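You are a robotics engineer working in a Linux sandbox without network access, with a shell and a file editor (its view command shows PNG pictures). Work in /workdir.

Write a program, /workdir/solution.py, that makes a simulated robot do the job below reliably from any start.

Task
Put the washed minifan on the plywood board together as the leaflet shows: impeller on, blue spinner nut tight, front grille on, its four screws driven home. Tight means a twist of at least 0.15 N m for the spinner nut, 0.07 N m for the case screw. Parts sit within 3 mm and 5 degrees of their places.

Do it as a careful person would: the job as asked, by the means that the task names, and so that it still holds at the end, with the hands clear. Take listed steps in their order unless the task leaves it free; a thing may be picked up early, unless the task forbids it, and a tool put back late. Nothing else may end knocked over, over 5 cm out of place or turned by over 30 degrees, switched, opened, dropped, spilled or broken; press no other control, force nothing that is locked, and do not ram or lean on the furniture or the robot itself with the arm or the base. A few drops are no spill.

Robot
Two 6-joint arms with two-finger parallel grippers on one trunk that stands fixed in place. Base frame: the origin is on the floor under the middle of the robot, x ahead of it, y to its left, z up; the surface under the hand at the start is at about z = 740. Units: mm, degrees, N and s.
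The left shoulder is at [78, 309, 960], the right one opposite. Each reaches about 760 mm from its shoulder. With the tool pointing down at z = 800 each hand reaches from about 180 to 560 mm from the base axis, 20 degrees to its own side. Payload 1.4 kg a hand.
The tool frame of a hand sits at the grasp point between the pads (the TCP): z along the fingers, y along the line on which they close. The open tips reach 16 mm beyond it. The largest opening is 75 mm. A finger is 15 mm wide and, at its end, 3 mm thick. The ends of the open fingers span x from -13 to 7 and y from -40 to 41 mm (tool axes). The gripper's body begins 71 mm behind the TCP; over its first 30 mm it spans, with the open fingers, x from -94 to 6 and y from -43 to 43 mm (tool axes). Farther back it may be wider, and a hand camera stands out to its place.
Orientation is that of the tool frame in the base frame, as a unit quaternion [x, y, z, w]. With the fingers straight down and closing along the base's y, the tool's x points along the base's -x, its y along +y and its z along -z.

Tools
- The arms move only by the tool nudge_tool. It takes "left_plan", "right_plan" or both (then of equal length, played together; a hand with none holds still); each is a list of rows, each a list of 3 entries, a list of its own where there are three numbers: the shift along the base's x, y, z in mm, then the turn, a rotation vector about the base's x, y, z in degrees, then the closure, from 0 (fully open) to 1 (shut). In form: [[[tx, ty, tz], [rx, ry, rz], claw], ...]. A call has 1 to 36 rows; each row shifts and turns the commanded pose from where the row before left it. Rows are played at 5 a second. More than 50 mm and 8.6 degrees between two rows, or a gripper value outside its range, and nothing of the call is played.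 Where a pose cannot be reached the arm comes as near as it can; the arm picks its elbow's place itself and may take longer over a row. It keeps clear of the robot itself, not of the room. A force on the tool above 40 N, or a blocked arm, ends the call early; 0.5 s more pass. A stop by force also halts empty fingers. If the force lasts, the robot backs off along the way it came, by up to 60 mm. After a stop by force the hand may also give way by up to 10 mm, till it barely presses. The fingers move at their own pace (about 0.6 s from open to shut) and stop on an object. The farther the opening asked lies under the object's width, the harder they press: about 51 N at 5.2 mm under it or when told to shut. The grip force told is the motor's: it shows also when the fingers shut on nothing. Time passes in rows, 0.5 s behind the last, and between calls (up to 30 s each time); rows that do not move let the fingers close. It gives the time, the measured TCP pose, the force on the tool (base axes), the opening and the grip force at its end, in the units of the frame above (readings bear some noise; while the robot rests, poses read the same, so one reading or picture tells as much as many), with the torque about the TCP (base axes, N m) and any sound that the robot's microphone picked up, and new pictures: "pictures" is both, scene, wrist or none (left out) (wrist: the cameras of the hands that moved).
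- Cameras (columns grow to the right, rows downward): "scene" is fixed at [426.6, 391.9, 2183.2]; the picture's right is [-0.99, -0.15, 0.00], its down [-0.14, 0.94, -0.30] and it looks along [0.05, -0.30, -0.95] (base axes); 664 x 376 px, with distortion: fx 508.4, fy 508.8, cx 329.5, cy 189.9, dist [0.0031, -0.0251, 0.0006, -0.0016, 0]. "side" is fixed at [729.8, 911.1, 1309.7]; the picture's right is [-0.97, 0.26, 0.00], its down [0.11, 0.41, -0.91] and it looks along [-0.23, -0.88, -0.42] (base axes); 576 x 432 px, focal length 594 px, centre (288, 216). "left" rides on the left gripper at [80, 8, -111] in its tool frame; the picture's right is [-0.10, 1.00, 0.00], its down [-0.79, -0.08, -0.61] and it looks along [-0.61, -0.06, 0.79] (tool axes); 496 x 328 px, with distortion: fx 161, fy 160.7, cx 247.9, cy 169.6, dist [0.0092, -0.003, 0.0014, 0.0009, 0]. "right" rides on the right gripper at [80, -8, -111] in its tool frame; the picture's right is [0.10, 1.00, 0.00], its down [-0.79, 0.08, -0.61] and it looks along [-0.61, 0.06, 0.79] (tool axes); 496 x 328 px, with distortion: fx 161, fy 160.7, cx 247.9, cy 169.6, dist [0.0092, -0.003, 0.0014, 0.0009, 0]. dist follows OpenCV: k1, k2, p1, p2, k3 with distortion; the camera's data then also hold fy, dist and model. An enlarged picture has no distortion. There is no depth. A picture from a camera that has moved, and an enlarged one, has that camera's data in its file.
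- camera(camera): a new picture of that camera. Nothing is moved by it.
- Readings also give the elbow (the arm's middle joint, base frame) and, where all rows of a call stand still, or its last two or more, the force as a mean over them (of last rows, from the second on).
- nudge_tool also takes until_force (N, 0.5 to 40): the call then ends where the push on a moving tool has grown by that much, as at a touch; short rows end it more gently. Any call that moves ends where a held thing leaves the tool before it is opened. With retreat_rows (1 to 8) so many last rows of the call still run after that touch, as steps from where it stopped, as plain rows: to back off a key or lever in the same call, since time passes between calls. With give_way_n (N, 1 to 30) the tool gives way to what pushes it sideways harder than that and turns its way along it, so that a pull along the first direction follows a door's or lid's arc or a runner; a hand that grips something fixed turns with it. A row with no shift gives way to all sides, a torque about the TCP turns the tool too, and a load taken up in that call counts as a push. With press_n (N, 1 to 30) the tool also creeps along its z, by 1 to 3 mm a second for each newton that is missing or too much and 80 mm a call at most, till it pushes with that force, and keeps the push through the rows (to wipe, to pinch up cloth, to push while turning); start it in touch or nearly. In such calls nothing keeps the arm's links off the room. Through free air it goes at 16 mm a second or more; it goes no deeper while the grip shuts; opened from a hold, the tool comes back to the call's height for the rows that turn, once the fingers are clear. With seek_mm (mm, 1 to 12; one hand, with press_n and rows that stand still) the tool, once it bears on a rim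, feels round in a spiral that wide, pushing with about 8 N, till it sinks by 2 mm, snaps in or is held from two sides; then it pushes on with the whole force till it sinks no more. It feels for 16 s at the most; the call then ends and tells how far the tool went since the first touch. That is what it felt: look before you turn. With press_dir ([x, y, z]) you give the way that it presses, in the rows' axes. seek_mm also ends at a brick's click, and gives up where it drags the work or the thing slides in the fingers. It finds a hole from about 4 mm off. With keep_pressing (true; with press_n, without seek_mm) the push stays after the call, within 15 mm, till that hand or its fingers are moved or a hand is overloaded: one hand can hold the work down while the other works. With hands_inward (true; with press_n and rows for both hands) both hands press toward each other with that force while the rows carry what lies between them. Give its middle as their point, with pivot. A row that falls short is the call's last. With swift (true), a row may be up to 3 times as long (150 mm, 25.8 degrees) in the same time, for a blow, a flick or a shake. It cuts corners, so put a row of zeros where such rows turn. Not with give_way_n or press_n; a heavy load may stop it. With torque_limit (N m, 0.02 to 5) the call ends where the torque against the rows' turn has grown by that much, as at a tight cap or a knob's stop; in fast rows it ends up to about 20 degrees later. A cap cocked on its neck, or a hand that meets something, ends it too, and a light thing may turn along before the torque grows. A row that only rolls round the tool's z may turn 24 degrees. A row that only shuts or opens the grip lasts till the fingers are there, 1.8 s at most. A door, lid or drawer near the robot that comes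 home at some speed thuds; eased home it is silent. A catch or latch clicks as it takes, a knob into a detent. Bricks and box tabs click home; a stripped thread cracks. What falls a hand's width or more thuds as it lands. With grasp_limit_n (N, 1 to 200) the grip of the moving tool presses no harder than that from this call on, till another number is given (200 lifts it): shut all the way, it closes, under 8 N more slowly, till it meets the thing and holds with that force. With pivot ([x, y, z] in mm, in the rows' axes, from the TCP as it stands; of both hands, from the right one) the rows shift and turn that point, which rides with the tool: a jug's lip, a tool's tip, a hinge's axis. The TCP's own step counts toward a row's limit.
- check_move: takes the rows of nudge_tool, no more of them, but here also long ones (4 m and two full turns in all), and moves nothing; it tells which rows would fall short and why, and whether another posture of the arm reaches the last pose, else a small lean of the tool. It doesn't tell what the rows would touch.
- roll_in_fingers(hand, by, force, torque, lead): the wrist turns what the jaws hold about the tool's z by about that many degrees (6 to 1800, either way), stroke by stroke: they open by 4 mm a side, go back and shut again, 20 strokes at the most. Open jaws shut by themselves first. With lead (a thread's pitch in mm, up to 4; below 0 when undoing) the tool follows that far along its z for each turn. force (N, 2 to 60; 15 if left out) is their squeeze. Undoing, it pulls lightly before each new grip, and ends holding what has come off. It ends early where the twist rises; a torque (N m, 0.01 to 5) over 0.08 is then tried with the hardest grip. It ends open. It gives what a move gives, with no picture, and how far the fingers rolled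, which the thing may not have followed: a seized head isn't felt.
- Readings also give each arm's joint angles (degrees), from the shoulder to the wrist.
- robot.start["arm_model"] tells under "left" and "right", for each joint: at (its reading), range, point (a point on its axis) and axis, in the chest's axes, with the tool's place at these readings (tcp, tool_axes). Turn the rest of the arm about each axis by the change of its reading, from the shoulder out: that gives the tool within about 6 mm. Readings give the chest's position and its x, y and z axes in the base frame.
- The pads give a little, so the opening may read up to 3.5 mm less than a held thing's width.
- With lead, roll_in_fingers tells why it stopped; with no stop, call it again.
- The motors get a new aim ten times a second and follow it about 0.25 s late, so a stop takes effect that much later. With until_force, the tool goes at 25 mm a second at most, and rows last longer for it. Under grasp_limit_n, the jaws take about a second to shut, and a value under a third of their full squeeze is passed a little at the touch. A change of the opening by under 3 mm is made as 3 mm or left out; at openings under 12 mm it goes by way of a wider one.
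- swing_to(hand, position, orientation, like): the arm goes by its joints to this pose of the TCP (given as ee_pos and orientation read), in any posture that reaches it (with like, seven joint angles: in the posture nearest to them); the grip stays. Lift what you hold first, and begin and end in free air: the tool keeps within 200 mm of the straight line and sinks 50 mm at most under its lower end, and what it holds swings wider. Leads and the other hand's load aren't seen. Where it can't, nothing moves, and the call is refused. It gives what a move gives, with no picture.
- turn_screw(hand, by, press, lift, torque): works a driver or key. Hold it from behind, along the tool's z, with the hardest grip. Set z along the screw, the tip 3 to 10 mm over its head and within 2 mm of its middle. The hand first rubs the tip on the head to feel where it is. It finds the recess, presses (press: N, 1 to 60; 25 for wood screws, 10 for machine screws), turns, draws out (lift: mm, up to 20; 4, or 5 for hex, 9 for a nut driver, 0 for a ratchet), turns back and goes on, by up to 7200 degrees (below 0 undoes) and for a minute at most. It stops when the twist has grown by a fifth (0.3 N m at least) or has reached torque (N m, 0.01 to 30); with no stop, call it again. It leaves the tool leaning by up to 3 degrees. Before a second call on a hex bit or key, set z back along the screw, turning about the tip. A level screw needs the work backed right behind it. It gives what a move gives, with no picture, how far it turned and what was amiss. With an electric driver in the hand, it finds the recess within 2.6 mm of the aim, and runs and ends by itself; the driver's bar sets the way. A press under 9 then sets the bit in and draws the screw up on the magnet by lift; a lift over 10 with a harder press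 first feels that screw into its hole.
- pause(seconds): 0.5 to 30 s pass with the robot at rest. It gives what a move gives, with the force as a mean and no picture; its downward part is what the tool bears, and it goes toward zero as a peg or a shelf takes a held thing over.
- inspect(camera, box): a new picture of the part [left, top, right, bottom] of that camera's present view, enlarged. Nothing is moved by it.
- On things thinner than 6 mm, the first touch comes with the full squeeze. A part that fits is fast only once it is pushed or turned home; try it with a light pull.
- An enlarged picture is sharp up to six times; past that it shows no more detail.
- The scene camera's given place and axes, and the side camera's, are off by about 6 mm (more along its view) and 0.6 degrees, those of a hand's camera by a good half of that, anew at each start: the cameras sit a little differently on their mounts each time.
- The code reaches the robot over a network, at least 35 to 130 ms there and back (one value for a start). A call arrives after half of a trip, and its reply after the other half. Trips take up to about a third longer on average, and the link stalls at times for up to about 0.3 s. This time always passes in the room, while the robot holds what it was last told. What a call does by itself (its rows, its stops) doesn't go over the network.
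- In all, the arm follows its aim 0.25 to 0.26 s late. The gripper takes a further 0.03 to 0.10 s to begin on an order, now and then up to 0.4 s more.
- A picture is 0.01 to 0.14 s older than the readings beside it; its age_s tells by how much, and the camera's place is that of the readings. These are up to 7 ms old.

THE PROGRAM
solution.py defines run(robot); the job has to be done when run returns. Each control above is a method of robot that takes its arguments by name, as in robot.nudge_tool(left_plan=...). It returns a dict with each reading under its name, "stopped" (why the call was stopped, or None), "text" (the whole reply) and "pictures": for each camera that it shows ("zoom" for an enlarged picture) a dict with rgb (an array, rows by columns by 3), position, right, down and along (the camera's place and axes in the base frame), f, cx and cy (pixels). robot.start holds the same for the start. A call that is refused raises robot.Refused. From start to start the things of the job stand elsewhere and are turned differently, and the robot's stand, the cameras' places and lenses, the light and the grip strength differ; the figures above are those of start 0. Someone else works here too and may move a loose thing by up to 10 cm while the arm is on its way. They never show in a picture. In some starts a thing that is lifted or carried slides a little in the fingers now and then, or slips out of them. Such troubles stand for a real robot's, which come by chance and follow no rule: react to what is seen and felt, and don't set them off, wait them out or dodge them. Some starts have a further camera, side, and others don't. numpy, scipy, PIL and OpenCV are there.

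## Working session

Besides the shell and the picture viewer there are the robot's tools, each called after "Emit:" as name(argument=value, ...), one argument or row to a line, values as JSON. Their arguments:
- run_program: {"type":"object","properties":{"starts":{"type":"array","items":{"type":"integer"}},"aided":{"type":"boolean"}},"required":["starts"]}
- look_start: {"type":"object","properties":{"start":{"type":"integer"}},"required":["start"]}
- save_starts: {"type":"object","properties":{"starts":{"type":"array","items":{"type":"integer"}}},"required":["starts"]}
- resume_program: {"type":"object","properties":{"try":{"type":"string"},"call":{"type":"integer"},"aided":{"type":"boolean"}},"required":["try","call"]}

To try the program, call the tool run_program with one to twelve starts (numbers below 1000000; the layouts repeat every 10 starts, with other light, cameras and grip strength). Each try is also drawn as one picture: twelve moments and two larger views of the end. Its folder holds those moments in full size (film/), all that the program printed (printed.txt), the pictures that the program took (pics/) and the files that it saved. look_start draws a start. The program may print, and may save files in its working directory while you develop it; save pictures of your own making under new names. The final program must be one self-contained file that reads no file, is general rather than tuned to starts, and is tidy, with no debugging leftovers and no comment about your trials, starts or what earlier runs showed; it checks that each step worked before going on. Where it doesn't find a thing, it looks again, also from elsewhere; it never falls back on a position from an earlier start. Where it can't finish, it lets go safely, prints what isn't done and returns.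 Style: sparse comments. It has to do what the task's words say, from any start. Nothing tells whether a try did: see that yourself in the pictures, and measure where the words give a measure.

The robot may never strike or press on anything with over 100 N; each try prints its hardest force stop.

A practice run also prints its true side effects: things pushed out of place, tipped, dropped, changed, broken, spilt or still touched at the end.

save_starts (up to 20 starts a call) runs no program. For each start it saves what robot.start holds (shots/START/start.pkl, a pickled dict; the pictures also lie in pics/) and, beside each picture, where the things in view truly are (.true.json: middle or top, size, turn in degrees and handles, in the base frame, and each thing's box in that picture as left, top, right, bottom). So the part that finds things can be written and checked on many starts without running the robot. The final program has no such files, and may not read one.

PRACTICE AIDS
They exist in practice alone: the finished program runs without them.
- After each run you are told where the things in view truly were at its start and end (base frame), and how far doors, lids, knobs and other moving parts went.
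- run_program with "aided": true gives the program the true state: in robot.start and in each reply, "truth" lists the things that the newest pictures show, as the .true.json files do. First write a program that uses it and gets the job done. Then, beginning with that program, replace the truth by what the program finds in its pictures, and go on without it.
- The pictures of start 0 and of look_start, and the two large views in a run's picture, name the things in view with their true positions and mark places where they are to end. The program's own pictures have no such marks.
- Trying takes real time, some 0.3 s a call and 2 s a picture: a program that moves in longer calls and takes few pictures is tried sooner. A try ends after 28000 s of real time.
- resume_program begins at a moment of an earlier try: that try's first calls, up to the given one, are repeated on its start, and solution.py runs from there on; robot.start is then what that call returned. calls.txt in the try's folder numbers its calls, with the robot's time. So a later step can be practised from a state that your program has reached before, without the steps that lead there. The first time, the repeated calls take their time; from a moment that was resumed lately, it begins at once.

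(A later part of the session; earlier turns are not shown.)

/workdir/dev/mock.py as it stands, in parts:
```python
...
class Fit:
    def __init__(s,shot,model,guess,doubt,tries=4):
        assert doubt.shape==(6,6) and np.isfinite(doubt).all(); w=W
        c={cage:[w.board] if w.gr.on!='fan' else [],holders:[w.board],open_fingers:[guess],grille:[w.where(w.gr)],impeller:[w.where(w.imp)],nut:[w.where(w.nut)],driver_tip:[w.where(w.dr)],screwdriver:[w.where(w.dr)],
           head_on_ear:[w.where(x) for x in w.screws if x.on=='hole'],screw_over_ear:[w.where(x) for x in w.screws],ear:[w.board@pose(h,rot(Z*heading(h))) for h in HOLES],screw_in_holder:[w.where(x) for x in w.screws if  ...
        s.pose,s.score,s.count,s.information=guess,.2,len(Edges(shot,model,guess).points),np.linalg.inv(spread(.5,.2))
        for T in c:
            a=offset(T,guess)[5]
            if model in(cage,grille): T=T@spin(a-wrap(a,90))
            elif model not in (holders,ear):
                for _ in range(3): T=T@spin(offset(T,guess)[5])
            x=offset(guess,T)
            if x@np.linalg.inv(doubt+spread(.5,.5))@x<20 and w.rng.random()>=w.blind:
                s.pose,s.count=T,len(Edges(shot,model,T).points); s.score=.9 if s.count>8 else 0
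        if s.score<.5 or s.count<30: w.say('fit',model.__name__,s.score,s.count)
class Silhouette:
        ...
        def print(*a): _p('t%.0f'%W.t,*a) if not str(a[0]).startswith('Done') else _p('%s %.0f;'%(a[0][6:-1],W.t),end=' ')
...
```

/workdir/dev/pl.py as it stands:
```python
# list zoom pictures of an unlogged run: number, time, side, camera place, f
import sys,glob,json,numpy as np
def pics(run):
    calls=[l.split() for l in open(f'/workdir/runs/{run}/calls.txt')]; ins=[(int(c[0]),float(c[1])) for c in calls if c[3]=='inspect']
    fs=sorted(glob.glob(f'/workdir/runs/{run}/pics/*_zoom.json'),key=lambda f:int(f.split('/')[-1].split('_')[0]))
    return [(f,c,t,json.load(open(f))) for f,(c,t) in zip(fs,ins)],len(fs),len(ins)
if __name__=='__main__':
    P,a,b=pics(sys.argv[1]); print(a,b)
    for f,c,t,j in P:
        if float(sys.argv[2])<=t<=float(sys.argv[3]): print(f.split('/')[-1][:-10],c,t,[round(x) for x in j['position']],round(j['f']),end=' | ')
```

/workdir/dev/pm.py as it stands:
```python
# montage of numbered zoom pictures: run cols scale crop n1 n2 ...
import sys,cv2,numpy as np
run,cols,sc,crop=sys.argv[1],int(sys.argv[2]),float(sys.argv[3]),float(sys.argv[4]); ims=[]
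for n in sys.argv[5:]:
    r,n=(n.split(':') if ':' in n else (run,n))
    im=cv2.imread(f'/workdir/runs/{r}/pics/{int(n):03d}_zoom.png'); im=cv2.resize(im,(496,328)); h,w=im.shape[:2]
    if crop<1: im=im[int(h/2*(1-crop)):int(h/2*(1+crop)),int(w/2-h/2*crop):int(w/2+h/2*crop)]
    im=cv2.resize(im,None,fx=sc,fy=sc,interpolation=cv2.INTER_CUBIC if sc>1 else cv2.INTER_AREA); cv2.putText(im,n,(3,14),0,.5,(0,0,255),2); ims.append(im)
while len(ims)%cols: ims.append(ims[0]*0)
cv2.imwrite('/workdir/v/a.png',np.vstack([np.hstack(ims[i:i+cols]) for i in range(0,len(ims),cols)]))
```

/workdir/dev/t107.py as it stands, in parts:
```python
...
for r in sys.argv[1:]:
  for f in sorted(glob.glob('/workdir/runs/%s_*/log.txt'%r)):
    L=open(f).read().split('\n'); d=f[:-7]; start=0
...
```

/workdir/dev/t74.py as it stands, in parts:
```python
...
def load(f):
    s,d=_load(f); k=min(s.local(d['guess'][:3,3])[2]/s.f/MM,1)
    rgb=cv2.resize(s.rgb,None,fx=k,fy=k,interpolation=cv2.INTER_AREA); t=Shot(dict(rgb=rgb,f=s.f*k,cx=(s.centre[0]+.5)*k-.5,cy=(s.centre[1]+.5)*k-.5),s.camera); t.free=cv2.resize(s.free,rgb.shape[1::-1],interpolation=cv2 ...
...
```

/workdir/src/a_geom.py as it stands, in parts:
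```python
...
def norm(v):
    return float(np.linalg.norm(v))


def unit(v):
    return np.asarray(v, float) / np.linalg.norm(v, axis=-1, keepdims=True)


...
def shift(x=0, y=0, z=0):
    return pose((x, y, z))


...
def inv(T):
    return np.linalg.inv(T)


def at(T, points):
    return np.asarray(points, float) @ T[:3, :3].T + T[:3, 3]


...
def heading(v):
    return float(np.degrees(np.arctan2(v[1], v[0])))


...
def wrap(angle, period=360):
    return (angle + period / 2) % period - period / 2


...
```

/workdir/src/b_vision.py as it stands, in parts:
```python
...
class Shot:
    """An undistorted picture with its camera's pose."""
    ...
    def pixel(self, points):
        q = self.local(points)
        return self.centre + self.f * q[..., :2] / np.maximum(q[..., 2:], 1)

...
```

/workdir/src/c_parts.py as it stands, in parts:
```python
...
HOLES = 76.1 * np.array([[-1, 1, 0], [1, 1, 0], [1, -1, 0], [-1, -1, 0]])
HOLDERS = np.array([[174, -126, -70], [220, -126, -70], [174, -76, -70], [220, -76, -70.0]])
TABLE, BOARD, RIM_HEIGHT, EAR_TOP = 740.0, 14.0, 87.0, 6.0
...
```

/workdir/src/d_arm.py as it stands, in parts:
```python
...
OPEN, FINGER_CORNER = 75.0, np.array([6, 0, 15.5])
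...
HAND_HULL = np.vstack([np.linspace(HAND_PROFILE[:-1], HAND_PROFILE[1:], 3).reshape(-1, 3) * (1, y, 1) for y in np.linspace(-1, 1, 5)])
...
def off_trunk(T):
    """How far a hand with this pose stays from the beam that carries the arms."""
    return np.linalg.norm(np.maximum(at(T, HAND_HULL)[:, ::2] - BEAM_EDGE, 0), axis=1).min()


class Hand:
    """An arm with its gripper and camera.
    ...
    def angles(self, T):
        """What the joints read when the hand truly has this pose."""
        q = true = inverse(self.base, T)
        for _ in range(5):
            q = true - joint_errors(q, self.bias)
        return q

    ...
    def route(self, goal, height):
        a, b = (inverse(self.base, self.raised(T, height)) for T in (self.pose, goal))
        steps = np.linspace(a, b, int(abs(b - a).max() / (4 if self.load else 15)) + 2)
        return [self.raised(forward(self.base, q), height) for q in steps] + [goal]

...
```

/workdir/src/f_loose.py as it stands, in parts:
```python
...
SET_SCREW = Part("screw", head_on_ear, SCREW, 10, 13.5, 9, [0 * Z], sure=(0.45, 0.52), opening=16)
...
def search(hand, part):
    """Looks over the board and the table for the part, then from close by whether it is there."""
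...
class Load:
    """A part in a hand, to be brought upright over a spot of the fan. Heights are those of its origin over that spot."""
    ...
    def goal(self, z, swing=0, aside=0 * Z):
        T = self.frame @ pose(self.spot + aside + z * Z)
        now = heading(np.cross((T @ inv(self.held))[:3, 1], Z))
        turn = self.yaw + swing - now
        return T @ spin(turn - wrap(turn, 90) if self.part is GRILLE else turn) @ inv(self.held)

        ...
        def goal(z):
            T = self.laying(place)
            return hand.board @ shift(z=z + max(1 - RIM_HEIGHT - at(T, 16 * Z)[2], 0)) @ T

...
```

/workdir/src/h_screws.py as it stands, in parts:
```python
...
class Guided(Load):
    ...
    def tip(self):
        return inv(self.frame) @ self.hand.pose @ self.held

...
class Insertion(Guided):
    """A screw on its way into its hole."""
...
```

```bash
cd /workdir; f=runs/051_start111/log.txt; sed -n '148,182p' $f | sed 's/array//g; s/  */ /g' | cut -c1-230; sed -n '226,238p' $f | sed 's/array//g; s/  */ /g' | cut -c1-230; python3 dev/pl.py 051_start111 200 216
```

```text
#140 hover t193.5 r at [-70.48 72.33 40.15] err [-1.21 0.91 0.45] [0.23 0.44 0.22] F [3.2 0.8 0.1] M [-0.03, 0.05, 0.02] gap 7.8 57.1 
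 f044_grille score 0.78 n 134 off [-1.23 2.48 3.79 0.1 0.29 0.11] 0.1s
#143 travel t198.7 l at [-228.67 -56.89 181.77] err [ 1.12 0.6 -0.25] [-0.3 -0.01 -0.14] F [-4.1 0.5 -1.7] M [0.03, 0.03, -0.02] gap 74.7 0.0 
 f045_grille score 0.86 n 172 off [-1.85 -0.81 -2.39 -0.08 -0.04 -0.22] 0.1s
 f046_screw_over_ear score 0.67 n 24 off [-0.02 -0.61 2.41 -0.1 -0.43 0. ] 0.2s
 f047_ear score 0.85 n 102 off [-0.03 0.75 2.1 -0.01 0.05 0.08] 0.1s
>> find_tip left (([ 0.35, 0.75, -0.56]), ([ 2.02, -4.3 , 8.76]), ([-0., 0., 1.])) arm [ 1.28 -5.42 8.45] TRUE [(([ 1.95, -11.25, 16. ]), -140.0, 1)]
 f048_screw_over_ear score 0.72 n 56 off [ 0.52 -0.13 -0.12 -0.59 1.35 0. ] 0.1s
 f049_ear score 0.96 n 49 off [-0.77 1.32 -1.71 -0.03 0. 0.05] 0.1s
>> find_tip right (([-0.84, 0.3 , -0.45]), ([ 1.24, -3.62, 10.04]), ([-0.03, 0.01, 1. ])) arm [ 1.28 -5.42 8.45] TRUE [(([ 1.95, -11.25, 16. ]), -140.0, 1)]
>> correct 1.64 [ 1.64 -4.36 9.65] [12.53 -1.1 26.22] [-0.61 -0. -0.79]
#147 hover t200.8 r at [-72.18 74.54 44.43] err [0.29 1.09 1.47] [ 0.08 -0.28 -0.04] F [-5.5 -1.6 -0.3] M [-0.01, -0.01, 0.03] gap 7.8 57.5 
 f050_screw_over_ear score 0.61 n 29 off [ 0.18 0.16 -0.5 0.04 0.86 -0. ] 0.1s
 f051_ear score 0.90 n 111 off [-0.04 0.92 2.18 0.01 0.04 0.06] 0.1s
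>> find_tip left (([ 0.34, 0.76, -0.55]), ([-0.65, 0.01, 13.44]), ([-0.01, 0. , 1. ])) arm [-1.05 -0.58 16.12] TRUE [(([-0.78, -8.32, 23. ]), -141.0, 1)]
 f052_screw_over_ear score 0.83 n 56 off [ 0.79 0.97 -1.44 -0.79 1.28 0. ] 0.1s
 f053_ear score 0.97 n 44 off [-0.86 0.64 -2.41 -0.01 -0.03 0.01] 0.1s
>> find_tip right (([-0.84, 0.32, -0.43]), ([-2.32, -0.08, 17.09]), ([-0.02, -0.01, 1. ])) arm [-1.05 -0.58 16.12] TRUE [(([-0.78, -8.32, 23. ]), -141.0, 1)]
>> correct 0.85 [-1.77 -1.03 16.06] [12.2 -0.4 26.56] [-0.61 -0. -0.79]
#150 hover t202.7 r at [-69.21 75.87 42.09] err [-0.36 -1.09 -0.95] [ 0.06 -0.02 -0.15] F [-3.1 -0.9 -0.8] M [-0.01, 0.01, -0.01] gap 7.8 56.6 
 f054_screw_over_ear score 0.61 n 31 off [ 0.08 0.17 -0.93 0.04 -1.31 0. ] 0.2s
 f055_ear score 0.85 n 105 off [-0.06 0.85 2.17 0.01 0.04 0.07] 0.2s
>> find_tip left (([ 0.34, 0.76, -0.56]), ([ 1.72, 0.75, 10.61]), ([ 0.02, -0.01, 1. ])) arm [ 1.31 0.23 13.71] TRUE [(([ 2.1 , -7.01, 20. ]), -141.0, 1)]
 f056_screw_over_ear score 0.89 n 56 off [ 0.36 0.25 -1.47 -0.88 1.23 0. ] 0.1s
 f057_ear score 0.96 n 47 off [-0.64 0.65 -2.76 -0.01 0.01 0.02] 0.1s
>> find_tip right (([-0.84, 0.32, -0.44]), ([ 0.9 , 1.06, 15.01]), ([-0.02, -0. , 1. ])) arm [ 1.31 0.23 13.71] TRUE [(([ 2.1 , -7.01, 20. ]), -141.0, 1)]
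>> correct 0.76 [ 0.66 0.15 13.32] [11.99 -0.06 27.22] [-0.61 -0. -0.79]
>> hover t203 [ 0.66 0.15 13.32]
#153 set_in t205.6 r at [-71.64 75.62 28.56] err [1.01 1.29 1.73] [ 0.32 -0.23 -0.08] F [-2.3 -0.7 0.2] M [0.01, 0.0, 0.0] gap 7.8 57.2 
>> set_in t206 True [-76.1 76.1] [-1.87 -0.13 -0.18] [-2.3 -0.7 0.2] [(([-0.73, -6.91, 7. ]), -141.0, 1)]
#155 release t206.4 r at [-71.84 75.39 28.95] err [0.05 0.3 1.32] [ 0.03 -0.14 0.01] F [2.8 0.5 4. ] M [-0.01, 0.02, 0.01] gap 7.8 57.1 
#156 release t207.5 r at [-73.29 77.02 29.48] err [2.25 0.3 1.72] [ 0.22 -0.58 0.03] F [-5.8 -2.5 -0.4] M [0.0, -0.06, 0.0] gap 13.7 0.0 heard: thud
#157 release t209.5 r at [-74.96 78.21 75.52] err [1.17 0.39 1.34] [-0.18 -0.03 -0.17] F [-3.9 -0.9 -0.4] M [0.0, -0.01, 0.02] gap 13.7 0.0 
#158 travel t214.1 l at [-244.11 -488.71 171.33] err [-1.1 -1.34 0.15] [ 0.02 -0.1 -0.23] F [ 1. -0.1 -0.3] M [0.0, -0.01, -0.02] gap 74.7 0.0 
>> stand_screw t214 True []
>> find_tip left (([ 0.32, 0.74, -0.59]), ([ 0.22, 1.17, 14.27]), ([-0.02, 0.01, 1. ])) arm [-0.13 0.21 14.92] TRUE [(([ 3.88, -6.28, 25. ]), -135.0, 4)]
 f076_screw_over_ear score 0.84 n 53 off [-0.36 0.13 0.21 1.25 0.03 0. ] 0.1s
 f077_ear score 0.81 n 82 off [ 0.56 -0.04 -0.2 0.04 -0.08 0. ] 0.1s
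>> find_tip right (([-0.82, 0.08, -0.56]), ([ 0.62, 0.38, 15.34]), ([0. , 0.02, 1. ])) arm [-0.13 0.21 14.92] TRUE [(([ 3.88, -6.28, 25. ]), -135.0, 4)]
>> correct 0.23 [-0.1 0.42 14.86] [12.07 0.48 27.71] [-0.5 -0.01 -0.87]
>> hover t245 [-0.1 0.42 14.86]
#190 set_in t248.6 r at [-70.71 -77.35 30.56] err [0.83 1.29 0.66] [ 0.33 -0.02 -0.1 ] F [-1.2 0.7 0.8] M [-0.02, 0.02, 0.01] gap 7.8 56.9 
>> set_in t249 True [-76.1 -76.1] [-1.78 -0.3 -1.36] [-1.2 0.7 0.8] [(([ 1.74, -6.92, 8. ]), -135.0, 4)]
#192 release t249.4 r at [-72.09 -78.42 27.85] err [ 0.25 1.78 -1.78] [ 0.52 0.08 -0.27] F [ 2.9 2.7 -1.1] M [-0.13, -0.07, 0.02] gap 7.8 57.3 
#193 release t250.7 r at [-72.36 -78.6 28.12] err [ 0.25 2.08 -1.48] [ 0.52 0.08 -0.27] F [ 0.5 0.5 -0.2] M [0.02, 0.0, -0.01] gap 13.7 0.0 
#194 release t252.5 r at [-72.81 -79.34 72.18] err [ 0.29 0.89 -1.22] [ 0.44 -0.12 -0.13] F [4.6 4. 0.3] M [0.0, 0.0, 0.02] gap 13.7 0.1 
#195 travel t256.1 l at [-245.81 -486.14 172.01] err [ 1.52 -3.04 0.7 ] [-0.01 0. -0.27] F [ 1.1 -0.2 0.4] M [0.01, 0.01, 0.01] gap 74.7 0.0 
>> stand_screw t256 True [([500.0, 42.0, 846.0], -115.0, 0)]
680 680
173 148 200.9 [505, 210, 1046] 965 | 174 149 201.1 [491, -124, 926] 965 | 177 151 202.8 [505, 210, 1046] 966 | 178 152 203.0 [490, -126, 924] 947 | 180 154 205.7 [492, -125, 910] 158 | 186 159 214.2 [491, -124, 956] 158 | 
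```

```bash
cd /workdir; for f in runs/0{37,38,39,41,51}_*/log.txt; do g=$(grep -E '^#[0-9]+ (set_in|hover)' $f | head -1 | sed 's/.*gap //' | awk '{print $2}'); th=$(grep -E 'thud' $f | awk '{printf "%s@%s ", $2,$3}' | cut -c1-100); echo -n "$(echo $f | sed 's/runs.//; s/_start/:/; s/.log.txt//') $g $th| "; done; echo; cat dev/w.py | head -30; grep -E '^>> set_in' runs/0{38,39,51}_*/log.txt | python3 -c "
import sys,re,collections
c=collections.Counter()
for l in sys.stdin:
    n=[float(x) for x in re.findall(r'-?\d+\.?\d*',l.split('set_in')[1])]
    if 'True' in l and len(n)>=14:
        c[int(n[11])]+=1
        if n[11]>=7: print(l[5:17],n[1:3],'place',n[3:6],'F',n[8],'true z',n[11],'tilt',n[13])
print(c)"
```

```text
037:20 51.0 | 037:21 56.3 _dtravel@t432.3 | 037:22 59.3 | 037:23 60.0 | 037:24 54.0 | 037:25 54.0 | 037:26 57.0 _dtravel@t446.6 | 037:27 56.0 | 037:28 53.8 | 037:29 53.0 | 037:30 51.2 | 037:33 60.0 _dtravel@t393.7 | 038:24 53.9 | 038:40 50.4 | 038:41 56.7 | 038:42 59.2 | 038:43 59.7 | 038:44 54.1 | 038:45 53.7 | 038:46 56.8 | 038:47 55.9 | 038:48 53.5 | 038:49 53.1 | 038:51 56.8 | 039:13 60.2 | 039:2 59.0 | 039:22 59.1 travel@t644.6 | 039:41 56.9 | 039:45 54.3 | 039:51 57.0 | 039:60 51.4 | 039:64 54.3 | 039:66 57.2 | 039:67 55.6 | 039:68 54.2 | 039:69 53.3 | 041:84 53.9 | 041:85 54.1 | 041:86 56.9 | 041:87 55.4 | 041:88 54.5 | 041:89 53.3 | 041:90 51.3 | 041:91 57.5 travel@t612.3 | 041:92 59.0 | 041:93 60.1 | 051:103 60.1 | 051:110  | 051:111 57.1 release@t207.5 | 051:112 58.9 | 051:113 60.1 | 051:114 54.1 lower@t615.5 | 051:115 54.0 | 051:116 57.3 | 051:117 56.0 spoil@t381.5 | 051:118 54.4 | 051:119 52.4 | 051:120 51.1 | 
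import sys,re
# w.py RUN from to [names]  -> watch lines
f=f'/workdir/runs/{sys.argv[1]}/log.txt'; a,b=sys.argv[2:4]; names=sys.argv[4].split(',') if len(sys.argv)>4 else None; on=a=='-'; n=0
for l in open(f):
    m=re.match(r'#(\d+)',l)
    if m: n=int(m[1])
    w=l.split()
    if on and (l.startswith('>>') and (not names or w[1] in names) or m and 'stopped' in l and 'torque' not in l or names and re.sub(r'f\d+_','f_',w[0]) in names):
        l=re.sub(r'(\d\.\d)\d+',r'\1',l) if not l.startswith('  ') else l
        print(n,re.sub(r'\.0\b','',re.sub(r'\[ +','[',re.sub(r' +',' ',l.rstrip())))[:330].replace('>> ',''))
    if l.startswith('>> '+a): on=True
    if l.startswith('>> '+b): break
038_start44/ [-76.1, 76.1] place [-0.37, 0.21, -1.02] F -0.5 true z 7.0 tilt 2.0
039_start41/ [-76.1, 76.1] place [-0.73, 0.49, -0.14] F 0.0 true z 7.0 tilt 4.0
039_start45/ [-76.1, -76.1] place [-0.19, 0.1, -0.35] F 0.7 true z 7.0 tilt 1.0
039_start68/ [-76.1, 76.1] place [-0.69, -0.13, -0.54] F 1.4 true z 7.0 tilt 2.0
051_start111 [-76.1, 76.1] place [-1.87, -0.13, -0.18] F 0.2 true z 7.0 tilt 1.0
051_start111 [-76.1, -76.1] place [-1.78, -0.3, -1.36] F 0.8 true z 8.0 tilt 4.0
051_start114 [-76.1, 76.1] place [-1.15, 0.35, 0.59] F 2.8 true z 7.0 tilt 1.0
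051_start114 [-76.1, -76.1] place [0.07, -0.61, -1.1] F 1.1 true z 10.0 tilt 0.0
051_start118 [-76.1, 76.1] place [-1.63, -0.66, 0.7] F 4.4 true z 7.0 tilt 2.0
051_start120 [76.1, -76.1] place [-2.01, -2.43, 0.9] F -0.3 true z 7.0 tilt 3.0
Counter({5: 131, 7: 8, 6: 3, 4: 2, 3: 2, 8: 1, 10: 1})
```

```bash
cd /workdir; f=runs/051_start114/log.txt; n=$(grep -n '^>> stand_screw t510' $f | cut -d: -f1); sed -n "$((n-62)),${n}p" $f | grep -v "travel\|_grille" | sed 's/array//g; s/  */ /g' | cut -c1-200
```

```text
 f158_head_on_ear score 0.47 n 80 off [ 4.69 1.07 -3.72 -0.02 0.07 -0. ] 0.1s
>> find_heads t452 [(([-1.51, -0.62, 14.19]), [([597.0, -22.0, 846.0], -137.0, 0)]), (([-1.35, -0.23, 13.54]), [([501.0, -139.0, 846.0], -158.0, 0)]), (([-1.24, -0.49, 13.56]), [([383.0, -43.0, 846.0]
 f159_head_on_ear score 0.41 n 81 off [-0.16 0.04 0.38 0.07 0.23 -0. ] 0.1s
#402 seize t458.8 r at [ 80.17 -80.4 45.46] err [-1.88 0.08 0.23] [ 0.46 -0.16 0.28] F [ 1.3 0.5 -0.1] M [-0.02, 0.05, 0.0] gap 16.3 0.1 
#403 lower t460.1 r at [ 80.08 -80.9 31.26] err [-2.18 0.5 0.04] [ 0.46 -0.16 0.28] F [0.9 0.4 0.7] M [-0.04, 0.02, 0.01] gap 16.3 0.0 
#404 lower t461.1 r at [ 79.57 -80.03 28.33] err [-1.2 0.38 0.14] [ 0.35 -0.18 0.26] F [-1.2 0.5 1.1] M [0.0, 0.01, 0.01] gap 16.3 0.2 
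#405 lower t462.1 r at [ 80.08 -80.96 25.36] err [-2.22 0.56 0.14] [ 0.46 -0.16 0.28] F [ 0.5 -0.5 0.3] M [0.02, 0.04, 0.02] gap 16.3 0.2 
#406 settle t462.9 r at [ 79.07 -78.57 24.94] err [ 0.18 -0.14 -0.06] [ 0.01 -0.01 -0.05] F [-1.8 -0.9 1.9] M [0.08, -0.05, 0.0] gap 16.5 0.6 
 f160_head_on_ear score 0.65 n 81 off [ 1.08 1.17 0.55 0.07 0.07 -0. ] 0.1s
#408 settle t463.9 r at [ 79.15 -78.51 25.29] err [ 0.05 1.28 -0.29] [ 0.05 -0.13 -0.16] F [0.1 0.5 1.8] M [0.0, -0.02, 0.01] gap 16.3 0.2 
#409 settle t464.7 r at [ 80.98 -76.7 25.37] err [ 0.15 -1.22 0.01] [-0.3 0.27 -0.12] F [-1.1 -0.3 -0.2] M [0.04, 0.0, -0.02] gap 16.3 0.0 
#410 settle t465.5 r at [ 80.82 -76.62 25.49] err [ 0.35 -1.12 0.01] [-0.19 0.05 0.15] F [-0.4 0.7 1.1] M [0.01, -0.02, -0.04] gap 16.3 0.1 
#411 settle t466.2 r at [ 80.67 -77.42 25.32] err [-0.15 -0.52 -0.19] [-0.08 0.08 0.17] F [-1.3 -1.2 0.2] M [0.0, -0.01, -0.01] gap 16.3 0.0 
 f161_head_on_ear score 0.66 n 80 off [-0.44 -0.53 -0.05 0.1 -0.02 0. ] 0.1s
#413 seize t467.4 r at [ 79.98 -77.86 25.59] err [-0.05 0.28 0.11] [0.01 0.21 0.2 ] F [-2.2 -1.7 0.6] M [0.01, -0.04, 0.01] gap 7.7 54.0 
#414 seize t469.2 r at [ 78.19 -76.38 46.26] err [ 2.28 0.45 -4.41] [ 0.1 -0.21 -0.22] F [ 2.6 0.7 -4.8] M [0.05, 0.05, 0.01] gap 7.7 53.7 
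>> seize t469 screw True 7.7 [10.19 0.04 28.45]
#419 hover t478.3 r at [-75.64 -78.87 41.85] err [1.49 4.91 1.37] [ 1.22 -0.26 0.38] F [1.3 1.4 1.1] M [0.05, -0.02, 0.01] gap 7.7 54.2 stops so far: 1
 f164_screw_over_ear score 0.89 n 34 off [-9.88 1.11 -2.06 0.14 17.38 0. ] 0.1s
 f165_ear score 0.18 n 126 off [ 1.24 -1.06 -1.39 0.01 -0.01 0.02] 0.1s
>> find_tip left None arm [-5.26 -2.24 16.38] TRUE [(([ 13.05, -11.2 , 20. ]), -161.0, 19)]
 f167_screw_over_ear score 0.86 n 35 off [-9.34 0.82 -2.19 0.04 16.6 0. ] 0.1s
 f168_ear score 0.21 n 121 off [ 2.51 -3.46 -1.06 -0.01 -0.02 -0.02] 0.1s
>> find_tip left None arm [-5.26 -2.24 16.38] TRUE [(([ 13.05, -11.2 , 20. ]), -161.0, 19)]
 f170_screw_over_ear score 0.33 n 32 off [-0.36 0.15 -0.5 0.01 1.08 0. ] 0.1s
 f171_ear score 0.22 n 117 off [-1.12 0.38 1.72 0.01 0. 0.01] 0.1s
>> find_tip left None arm [-5.26 -2.24 16.38] TRUE [(([ 13.05, -11.2 , 20. ]), -161.0, 19)]
 f173_screw_over_ear score 0.84 n 34 off [-10.51 1.89 -3.92 0.22 16.52 0. ] 0.1s
 f174_ear score 0.26 n 127 off [ 3.31 1. -2.8 -0.01 0. -0.01] 0.1s
>> find_tip left None arm [-5.26 -2.24 16.38] TRUE [(([ 13.05, -11.2 , 20. ]), -161.0, 19)]
 f176_screw_over_ear score 0.85 n 34 off [-9.51 2.17 -4.37 0.4 15.97 -0. ] 0.1s
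 f177_ear score 0.23 n 151 off [ 2.4 0.18 -3.38 0.01 -0.02 0.02] 0.1s
>> find_tip left None arm [-5.26 -2.24 16.38] TRUE [(([ 13.05, -11.2 , 20. ]), -161.0, 19)]
>> hover FAILED the screw's tip is not to be seen over the hole
>> set_in FAILED the screw's tip is not to be seen over the hole
#443 settle t501.8 r at [ 78.76 -76.57 39.65] err [ 2.3 -0.05 2.19] [ 0.08 -0.44 -0.36] F [-1.3 -0.5 6.4] M [-0.03, 0.06, 0.01] gap 7.7 53.7 stops so far: 1
#444 settle t502.6 r at [ 78.42 -77.61 39.43] err [1.8 0.85 1.89] [ 0.1 -0.59 0.26] F [-1.4 -1. 7.9] M [-0.01, 0.04, -0.03] gap 7.7 53.9 stops so far: 1
#445 settle t503.4 r at [ 77.82 -76.16 38.74] err [3.3 0.45 1.09] [ 0.17 -0.93 -0.21] F [-3.5 -2.3 7.5] M [0.0, -0.04, -0.03] gap 7.7 53.5 stops so far: 1
#446 settle t504.2 r at [ 77.64 -77.06 38.89] err [2.7 1.15 1.29] [ 0.31 -0.64 -0.07] F [0.4 0.4 6.9] M [-0.07, -0.05, 0.02] gap 7.7 53.9 stops so far: 1
#447 settle t505.0 r at [ 77.66 -77.05 38.53] err [2.7 1.15 0.89] [ 0.37 -0.64 0.19] F [0.7 0.6 7.1] M [-0.01, -0.02, -0.02] gap 7.7 53.7 stops so far: 1
#448 lower t506.2 r at [ 73.57 -75.45 33.73] err [6.63 3.34 3.59] [ 0.93 -1.72 -0.06] F [ 1. -0.8 12.1] M [0.04, -0.07, 0.03] gap 7.7 54.2 stops so far: 1
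#449 release t507.0 r at [ 73.05 -74.81 34.08] err [ 0.79 -0.01 1.4 ] [-0.09 0. -0.16] F [ 1.5 -0.9 9.5] M [-0.07, -0.04, -0.03] gap 7.7 53.7 stops so far: 1
#450 release t507.9 r at [ 72.19 -76.6 33.97] err [-0.01 1.79 1.2 ] [0.38 0.21 0.21] F [ 0.5 -0.2 7.9] M [-0.03, -0.09, -0.01] gap 19.7 0.0 stops so far: 1
#451 release t509.9 r at [ 79.46 -80.91 70.19] err [-8.09 -3.24 -7.9 ] [-0.89 1.97 0.21] F [ 0.2 -0.1 -0.9] M [0.03, -0.06, 0.02] gap 19.7 0.1 stops so far: 1
>> lay t510 screw
>> stand_screw t510 False []
```

```bash
cd /workdir; f=runs/051_start114/log.txt; n=$(grep -n '^#414 ' $f | cut -d: -f1); sed -n "${n},$((n+12))p" $f | sed 's/array//g; s/  */ /g' | cut -c1-330; grep -n "stopped in" $f | sed 's/  */ /g' | cut -c1-160; grep -n "^>> find_heads\|^>> DROP\|^>> move_screw" $f | head -7 | sed 's/array//g; s/  */ /g' | cut -c1-300; python3 dev/pl.py 051_start114 456 484
```

```text
#414 seize t469.2 r at [ 78.19 -76.38 46.26] err [ 2.28 0.45 -4.41] [ 0.1 -0.21 -0.22] F [ 2.6 0.7 -4.8] M [0.05, 0.05, 0.01] gap 7.7 53.7 
>> seize t469 screw True 7.7 [10.19 0.04 28.45]
#416 travel t473.5 r at [ 46.64 -89.98 66.92] err [0. 0. 0.] [0. 0. 0.] F [ 3.8 3.3 -0.1] M [-0.04, 0.01, 0.03] gap 7.7 54.1 stopped in row 18 (right hand): the arm was blocked (hand on something outside); the commanded pose is now the measured one stops so far: 1 | stopped in row 18 (right hand): the arm was blocked (hand on so
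#417 travel t474.3 r at [ 37.49 -82.41 72. ] err [0. 0. 0.] [ 0. -0. -0.] F [-2.1 -1.4 -0.4] M [0.0, -0.04, -0.01] gap 7.7 53.8 out of reach right hand out of reach, approached as far as the arm can: row 1 (row 1: joint 4 at its end (1 is at the shoulder); short by 17.0 mm and 0.0 degrees) | stops so far: 1
#418 travel t476.9 r at [-72.25 -78.04 51.17] err [-0.52 1.61 0.78] [0.24 0.36 0.22] F [-0.6 -1.6 -0.9] M [0.07, 0.0, -0.01] gap 7.7 53.6 stops so far: 1
#419 hover t478.3 r at [-75.64 -78.87 41.85] err [1.49 4.91 1.37] [ 1.22 -0.26 0.38] F [1.3 1.4 1.1] M [0.05, -0.02, 0.01] gap 7.7 54.2 stops so far: 1
 f162_grille score 0.56 n 168 off [-5.92 -3.08 5.28 0.15 0.59 -0.18] 0.2s
#422 travel t481.9 l at [-220.9 -199.82 200.68] err [ 0.75 0.23 -0.29] [-0.11 0.34 0.42] F [-1.1 -0.6 -1.4] M [-0.02, 0.0, 0.02] gap 75.0 0.1 stops so far: 1
 f163_grille score 0.32 n 354 off [ 0.43 -1.05 -0.44 0.65 0.52 -0.5 ] 0.5s
 f164_screw_over_ear score 0.89 n 34 off [-9.88 1.11 -2.06 0.14 17.38 0. ] 0.1s
 f165_ear score 0.18 n 126 off [ 1.24 -1.06 -1.39 0.01 -0.01 0.02] 0.1s
>> find_tip left None arm [-5.26 -2.24 16.38] TRUE [(([ 13.05, -11.2 , 20. ]), -161.0, 19)]
#426 travel t484.4 l at [-174.82 -243.86 212.26] err [ 0.52 -0.66 0.44] [ 0.18 -0.25 -0.61] F [2. 0.3 1.2] M [-0.01, 0.04, -0.02] gap 75.0 0.0 stops so far: 1
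461:#416 travel t473.5 r at [ 46.64 -89.98 66.92] err [0. 0. 0.] [0. 0. 0.] F [ 3.8 3.3 -0.1] M [-0.04, 0.01, 0.03] gap 7.7 54.1 stopped in row 18 (right hand):
1207:#1164 seize t1104.2 r at [262.59 23.08 -68.52] err [0. 0. 0.] [ 0. -0. -0.] F [-0.6 0.1 0.6] M [0.0, 0.02, 0.0] gap 0.0 38.7 stopped in row 1 (right hand):
1336:#1302 seize t1244.9 r at [270.56 -45.31 -68.75] err [0. 0. 0.] [-0. 0. 0.] F [ 0. -0.2 1.4] M [-0.01, -0.01, 0.03] gap 0.0 41.6 stopped in row 1 (right han
331:>> find_heads t344 [(([-0.57, 0.36, 13.95]), [([597.0, -21.0, 846.0], -137.0, 0)]), (([-0.22, -0.05, 13.42]), [([500.0, -139.0, 846.0], -158.0, 0)]), (([-0.77, -0.14, 13.35]), [([383.0, -43.0, 846.0], -164.0, 0)]), (([-1.5 , 0.59, 13.71]), [([479.0, 75.0, 846.0], -148.0, 0)])]
354:>> DROPPED on ear [-76.1 -76.1 0. ] [(([-67.24, -78.73, 9.22]), 72)]
385:>> find_heads t389 [(([-0.6 , -0.01, 13.94]), []), (([-0.32, -0.06, 13.45]), [([501.0, -139.0, 846.0], -158.0, 0)]), (([-0.76, -0.51, 13.43]), [([383.0, -43.0, 846.0], -164.0, 0)]), (None, [([473.0, 75.0, 850.0], 134.0, 72)])]
425:>> move_screw t438 True TRUE [(([258.4 , -12.86, -82.49]), 80)]
444:>> find_heads t452 [(([-1.51, -0.62, 14.19]), [([597.0, -22.0, 846.0], -137.0, 0)]), (([-1.35, -0.23, 13.54]), [([501.0, -139.0, 846.0], -158.0, 0)]), (([-1.24, -0.49, 13.56]), [([383.0, -43.0, 846.0], -164.0, 0)]), (None, [])]
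545:>> find_heads t536 [(([-0.13, -0.86, 13.39]), []), (([-0.2 , -0.53, 13.08]), [([494.0, -132.0, 851.0], -162.0, 0)]), (None, [([376.0, -43.0, 855.0], 16.0, 78)]), (None, [])]
585:>> find_heads t567 [(([-0.74, -0.9 , 13.94]), []), (([-0.47, -0.61, 13.5 ]), [([494.0, -132.0, 851.0], -162.0, 0)]), (None, [([376.0, -43.0, 855.0], 16.0, 78)]), (None, [])]
841 841
442 401 457.5 [283, -112, 960] 965 | 449 407 463.0 [284, -111, 926] 947 | 454 412 466.3 [284, -114, 927] 948 | 462 420 478.4 [397, -26, 945] 158 | 465 423 481.9 [359, 328, 1074] 270 | 466 424 482.2 [359, 328, 1074] 966 | 
```

```bash
cd /workdir; f=runs/051_start114/log.txt; sed -n 461p $f | cut -c200-700; sed -n '414,419p' runs/051_start114/calls.txt | cut -c1-200; cat > /tmp/t.py <<'EOF'
import glob,pickle
for f in sorted(glob.glob('/workdir/src/*.py')): exec(compile(open(f).read(),f,'exec'))
np.set_printoptions(precision=0,suppress=True,linewidth=170)
d=pickle.load(open(glob.glob('/workdir/runs/051_start114/f161_*')[0],'rb')); m=d['meta']
h=Hand.__new__(Hand); h.__dict__.update(m); h.fan=grille; h.load=None
print(h.joints,m['q7'])
held=inv(h.pose)@d['pose']; h.joints=h.angles(shift(z=21)@h.pose)
h.load=Load(h,SET_SCREW,held,None); 
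class E: board=h.board
h.load.source=np.eye(4); ins=Insertion(h,E,HOLES[3]); h.load=ins
for T in h.route(ins.goal(25,0),-RIM_HEIGHT): print(h.angles(T),at(inv(h.board)@T,ins.held[:3,3]),'%.0f'%off_trunk(T),at(T,HAND_HULL)[:,0].min().round(),(T@h.mount)[:3,3])
EOF
python3 /tmp/t.py; python3 dev/pm.py 051_start114 3 0.8 1 454 462 465
```

```text
utside); the commanded pose is now the measured one stops so far: 1 | stopped in row 18 (right hand): the arm was blocked (hand on something outside); the commanded pose is now the measured one
414 469.2 s nudge_tool
415 469.3 s check_move
416 473.5 s nudge_tool
417 474.3 s nudge_tool
418 476.9 s nudge_tool
419 478.3 s nudge_tool
[ 38.  24. 105.  28.  -8.  10.] [38.3, 23.7, 0.0, 105.4, 27.8, 97.5, 9.7]
[38. 20. 99. 38. -8. 10.] [ 75. -76.  42.] 134 238.0 [272. -98. 965.]
[38. 23. 95. 39. -7.  9.] [ 63. -75.  45.] 143 247.0 [282. -91. 967.]
[39. 25. 91. 41. -6.  8.] [ 50. -75.  47.] 152 257.0 [291. -84. 970.]
[39. 28. 87. 42. -6.  7.] [ 38. -74.  49.] 161 266.0 [301. -77. 972.]
[39. 30. 83. 44. -5.  6.] [ 27. -74.  50.] 170 274.0 [310. -70. 973.]
[39. 33. 78. 46. -5.  5.] [ 15. -74.  51.] 178 283.0 [319. -64. 975.]
[39. 35. 74. 47. -4.  4.] [  4. -74.  52.] 186 291.0 [327. -58. 975.]
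[39. 38. 70. 49. -4.  3.] [ -7. -73.  52.] 193 300.0 [336. -52. 976.]
[39. 40. 66. 51. -3.  2.] [-17. -73.  52.] 200 307.0 [344. -46. 976.]
[40. 43. 62. 52. -3.  2.] [-27. -74.  52.] 207 315.0 [352. -40. 975.]
[40. 45. 58. 54. -2.  1.] [-36. -74.  51.] 214 322.0 [359. -35. 975.]
[40. 47. 54. 55. -2. -0.] [-45. -74.  50.] 220 329.0 [366. -30. 973.]
[40. 49. 50. 57. -1. -1.] [-54. -74.  48.] 225 336.0 [373. -25. 972.]
[40. 52. 46. 58. -1. -2.] [-62. -75.  47.] 231 342.0 [379. -20. 970.]
[41. 54. 43. 60. -0. -3.] [-69. -75.  44.] 235 348.0 [386. -16. 968.]
[41. 56. 39. 61.  0. -4.] [-76. -76.  42.] 240 354.0 [391. -12. 965.]
[41. 56. 44. 56.  0. -4.] [-76. -76.  21.] 234 354.0 [391. -12. 944.]
```

View /workdir/v/a.png

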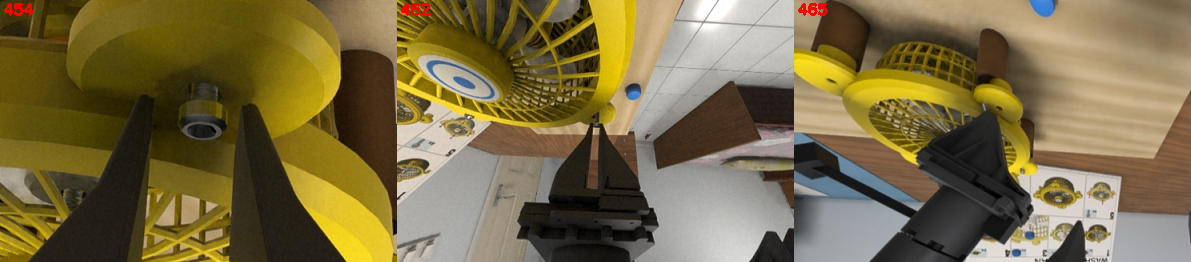

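```bash
cd /workdir; cat > dev/t111.py <<'EOF'
import glob,re
for f in sorted(glob.glob('runs/0[2-5]*/log.txt')):
    last=None; part='?'; n=0
    for l in open(f):
        if l.startswith('>> seize'): w=l.split(); part=w[3]
        m=re.match(r'#\d+ (\w+) t([\d.]+) (\w) at \[([^\]]*)\].*gap ([\d.]+) ([\d.]+)',l)
        if not m: continue
        p=[round(float(x)) for x in m[4].split()]
        if m[1] in('seize','take') and float(m[6])>20 and float(m[5])>1 and (last is None or float(m[2])-last[0]>4): last=(float(m[2]),p,m[5]); n+=1
        if 'left the tool' in l and last and m[1]!='_dtravel': print(f[5:-8],'pick',n,'gap',last[2],m[1],'dt %.1f'%(float(m[2])-last[0]),last[1],'->',p)
EOF
python3 dev/t111.py | cut -c1-130; for n in 103 111 112 113 114 115 116 117 118 119; do grep -B4 -E '^>> seize .* screw' runs/051_start$n/log.txt | grep -A2 head_on_ear | grep -E '^#[0-9]+ seize' | awk 'NR%2==0' | sed 's/  */ /g' | cut -c1-125 | sed "s/^/$n /" | head -3; done; grep -B14 '^>> seize .* False' runs/051_start118/log.txt | sed 's/  */ /g' | cut -c1-220 | tail -9
```

```text
023_start2 pick 3 gap 7.8 travel dt 3.4 [220, -130, -49] -> [213, -123, 112]
033_start1 pick 3 gap 40.6 travel dt 4.9 [-248, -5, -44] -> [-211, -3, 82]
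033_start10 pick 9 gap 8.0 take dt 1.6 [225, -79, -47] -> [225, -79, -22]
033_start13 pick 5 gap 7.8 slide_board dt 111.7 [221, -136, -47] -> [54, -78, -66]
033_start2 pick 9 gap 32.5 travel dt 3.9 [313, 29, -73] -> [297, 28, 27]
033_start8 pick 10 gap 33.0 travel dt 8.4 [316, 75, -70] -> [333, -51, -23]
034_start13 pick 7 gap 7.6 travel dt 4.6 [174, -43, -70] -> [142, -35, 51]
034_start2 pick 8 gap 32.5 slide_board dt 34.4 [311, 36, -70] -> [103, -18, -65]
037_start22 pick 11 gap 32.0 travel dt 4.3 [318, 13, -71] -> [321, 1, -18]
038_start51 pick 10 gap 31.9 travel dt 4.0 [273, -41, -69] -> [162, -36, 31]
038_start51 pick 15 gap 32.9 travel dt 3.5 [202, -49, -65] -> [165, -54, 17]
039_start2 pick 7 gap 7.8 travel dt 3.9 [222, -130, -47] -> [120, -84, 67]
039_start22 pick 9 gap 32.6 travel dt 3.9 [323, 15, -71] -> [276, 12, 59]
039_start51 pick 9 gap 31.6 travel dt 415.0 [275, -42, -69] -> [272, -41, -27]
039_start51 pick 12 gap 29.2 travel dt 3.5 [215, -38, -68] -> [159, -37, 28]
039_start64 pick 11 gap 32.8 travel dt 863.4 [269, -53, -67] -> [270, -49, -29]
040_start71 pick 28 gap 7.9 take dt 65.0 [118, -126, -68] -> [158, -86, -69]
040_start79 pick 20 gap 7.7 slide_board dt 58.2 [139, -91, -59] -> [24, 29, -42]
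041_start84 pick 4 gap 7.0 seize dt 1.9 [148, -52, -69] -> [160, -55, -50]
041_start91 pick 9 gap 7.8 travel dt 4.1 [233, 31, -69] -> [125, 35, 66]
041_start91 pick 10 gap 7.8 move_screw dt 4.0 [145, 41, -71] -> [234, -7, -16]
051_start103 pick 6 gap 7.6 seize dt 1.5 [223, -131, -46] -> [223, -131, -22]
051_start110 pick 2 gap 41.0 travel dt 6.2 [-248, -8, -43] -> [-119, 6, 83]
051_start118 pick 7 gap 7.4 seize dt 1.3 [-72, 75, 30] -> [-72, 75, 40]
051_start120 pick 6 gap 7.6 seize dt 1.6 [224, -126, -46] -> [224, -126, -23]
103 #310 seize t387.8 r at [75.49 71.5 51.86] err [0.83 0.61 0.4 ] [-0. -0. 0.] F [-3.8 -3.4 -0.7] M [0.05, 0.01, 0.0] gap 7.8 60
111 #398 seize t442.1 r at [ 78.76 -80.29 48.4 ] err [ 0.72 1.14 -2.36] [ 0. -0. 0.] F [0.5 0. 0.1] M [-0.01, 0.04, 0.02] gap 7.8
112 #281 seize t346.0 r at [-75.9 -79.43 45.46] err [-0.46 -1.33 -5.02] [-0.37 0.35 -0.1 ] F [ 2.8 3.9 -3.7] M [0.01, 0.06, 0.02]
112 #405 seize t443.7 r at [ 75.87 -80.16 47.21] err [-0.58 -0.08 -2.07] [-0.02 -0.01 0.1 ] F [ 0.5 0.2 -0.7] M [0.03, 0.0, 0.0] 
113 #317 seize t388.4 r at [74.15 70.55 50.92] err [-0.57 1.01 -0.43] [ 0.04 0.11 -0.01] F [-5.1 -2.6 -0.7] M [0.02, 0.0, 0.02] g
114 #288 seize t357.9 r at [-70.52 -75.14 48.65] err [-0.5 -0.96 -0.78] [-0.24 -0.02 -0.17] F [ 3.1 2.8 -0.1] M [0.03, 0.01, 0.04
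114 #414 seize t469.2 r at [ 78.19 -76.38 46.26] err [ 2.28 0.45 -4.41] [ 0.1 -0.21 -0.22] F [ 2.6 0.7 -4.8] M [0.05, 0.05, 0.01]
114 #551 seize t580.8 r at [78.1 77.48 50.04] err [ 1.62 1.07 -0.34] [-0.1 -0.1 0.06] F [-1.1 -1.2 -1.3] M [0.03, -0.06, -0.01] g
115 #342 seize t437.2 r at [ 75.08 -78.57 49.62] err [ 3.36 0.94 -1.84] [-0.3 -0.03 -0.2 ] F [-0.7 -2.7 -3.8] M [0.11, 0.07, 0.04
116 #290 seize t353.6 r at [-74.63 73.09 47.77] err [ 1.08 0.19 -1.73] [-0.11 -0.02 -0.03] F [-0.9 -0.8 -1.2] M [0.01, -0.01, 0.0
116 #418 seize t456.9 r at [ 78.54 -77.91 47.6 ] err [ 1.25 0.16 -1.74] [ 0. -0. 0.] F [ 0.7 0.1 -0.8] M [0.01, -0.02, -0.03] gap
117 #291 seize t373.4 r at [ 78.34 -79.57 51.29] err [-0.09 0.46 -0.17] [ 0.08 -0.07 -0.36] F [-1.4 -0.1 -1. ] M [0.03, -0.01, 0.
118 #303 seize t380.0 r at [-71.88 75.29 39.77] err [0. 0. 0.] [-0. 0. 0.] F [ 0.7 1.2 -0.1] M [0.01, 0.01, 0.02] gap 0.0 40.5 st
119 #307 seize t370.7 r at [73.55 70.53 52.59] err [-0.12 0.29 1.87] [-0.1 0.04 -0.03] F [-3.7 -1.6 -0.4] M [0.05, 0.03, 0.03] ga
#297 lower t375.7 r at [-70.77 71.07 25.8 ] err [-1. 0.42 0.74] [ 0.02 -0.08 0.54] F [ 0.7 0.4 -0.5] M [0.01, -0.04, 0.0] gap 16.1 0.1 
#298 settle t376.6 r at [-71.73 72.33 25.31] err [0.6 0.32 0.24] [ 0.18 -0.19 0.11] F [-6.8 -3.7 -0.8] M [-0.02, 0.03, 0.01] gap 16.1 0.0 
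 f125_head_on_ear score 0.53 n 80 off [-0.31 1.48 3.67 0.29 -0.01 -0. ] 0.1s
#300 settle t377.6 r at [-71.72 73.23 27.98] err [ 0.11 0.5 -0.76] [ 0.07 -0.2 0.07] F [-2.1 -0.4 0.1] M [0.03, -0.02, 0.01] gap 16.1 0.1 
 f126_head_on_ear score 0.49 n 80 off [ 0.24 0.92 0.48 0.27 -0.01 -0. ] 0.1s
#302 seize t378.7 r at [-72.36 74.61 29.6 ] err [1.51 0. 0.84] [ 0.28 -0.41 -0.47] F [3.1 1.6 2. ] M [0.0, 0.02, -0.04] gap 7.4 53.8 
#303 seize t380.0 r at [-71.88 75.29 39.77] err [0. 0. 0.] [-0. 0. 0.] F [ 0.7 1.2 -0.1] M [0.01, 0.01, 0.02] gap 0.0 40.5 stopped in row 3 (right hand): the held thing left the tool; the commanded pose is now the measur
#304 seize t381.0 r at [-71.96 75.08 39.67] err [-0.1 0.2 -0.1] [-0. 0. 0.] F [-1. -0.3 0. ] M [0.01, 0.01, -0.01] gap 16.1 0.1 
>> seize t381 screw False 16.1 None
```

```bash
cd /workdir; cat > dev/t112.py <<'EOF'
# last look before each holder pick: where the head sat relative to the finger corner
import glob,pickle,re,sys
for f in sorted(glob.glob('/workdir/src/*.py')): exec(compile(open(f).read(),f,'exec'))
np.set_printoptions(precision=1,suppress=True,linewidth=170); ims=[]; S={}
for d in sorted(sum((glob.glob('runs/%s_*'%r) for r in sys.argv[1:]),[])):
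    L=open(d+'/log.txt').read().split('\n')
    for i,l in enumerate(L):
        if 'screw_in_holder' in l and re.match(r'#\d+ (seize|take) ',L[i+1]) and float(re.search(r'gap ([\d.]+)',L[i+1])[1])<9:
            p=pickle.load(open(d+'/'+l.split()[0]+'.pkl','rb')); m=p['meta']; H=m['hand']; c=at(H,FINGER_CORNER); tip=p['pose'][:3,3]; fw=unit(np.cross(H[:3,1],Z))
            k=np.linalg.norm((HOLDERS-at(inv(m['board']),tip))[:,:2],axis=1).argmin(); slip=any('left the tool' in x for x in L[i:i+7])
            v=[c[2]-tip[2],(tip-c)@fw,(tip-c)@H[:3,1],wrap(heading(fw)-heading(tip-m['base'])),float(re.search(r'gap ([\d.]+)',L[i+1])[1])]; S.setdefault(k,[]).append(v)
            if slip or (k==1 and len(ims)<4 and '051' in d):
                print(d,k,'SLIP'*slip,np.array(v)); im=cv2.imdecode(p['rgb'],1)[...,::-1].copy(); sh=Shot(dict(rgb=im,f=p['f'],cx=p['centre'][0],cy=p['centre'][1]),p['camera'])
                im=cv2.getRectSubPix(im,(160,160),tuple(map(float,sh.pixel(tip+14*Z)))); im=cv2.resize(im,None,fx=1.5,fy=1.5); cv2.putText(im,d[5:]+' S'*slip,(3,14),0,.5,(0,0,255),1); ims.append(im)
for k in sorted(S): print(HOLDERS[k],len(S[k]),np.mean(S[k],0),np.std(S[k],0))
cv2.imwrite('v/a.png',np.hstack(ims))
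EOF
python3 dev/t112.py 038 039 051
```

```text
runs/039_start2 1 SLIP [13.   2.8  0.5  0.4  7.8]
runs/051_start103 1 SLIP [13.5  2.7  0.2  0.2  7.6]
runs/051_start103 1  [14.3  2.4  0.6  0.5  7.8]
runs/051_start111 1  [13.2  2.6  0.2 29.2  7.8]
runs/051_start120 1 SLIP [13.8  2.6  0.4 30.1  7.6]
[ 174. -126.  -70.] 37 [12.6  2.3  0.2  0.7  7.3] [1.  0.4 0.7 3.3 1.7]
[ 220. -126.  -70.] 36 [12.9  2.6  0.3 13.2  7.7] [ 0.9  0.4  0.7 12.8  0.1]
[174. -76. -70.] 35 [12.6  0.9  0.3 -0.   7.7] [1.  0.6 0.8 0.3 0.1]
[220. -76. -70.] 38 [13.1  2.3  0.5  3.6  7.1] [1.3 0.6 0.7 6.3 2.1]
```

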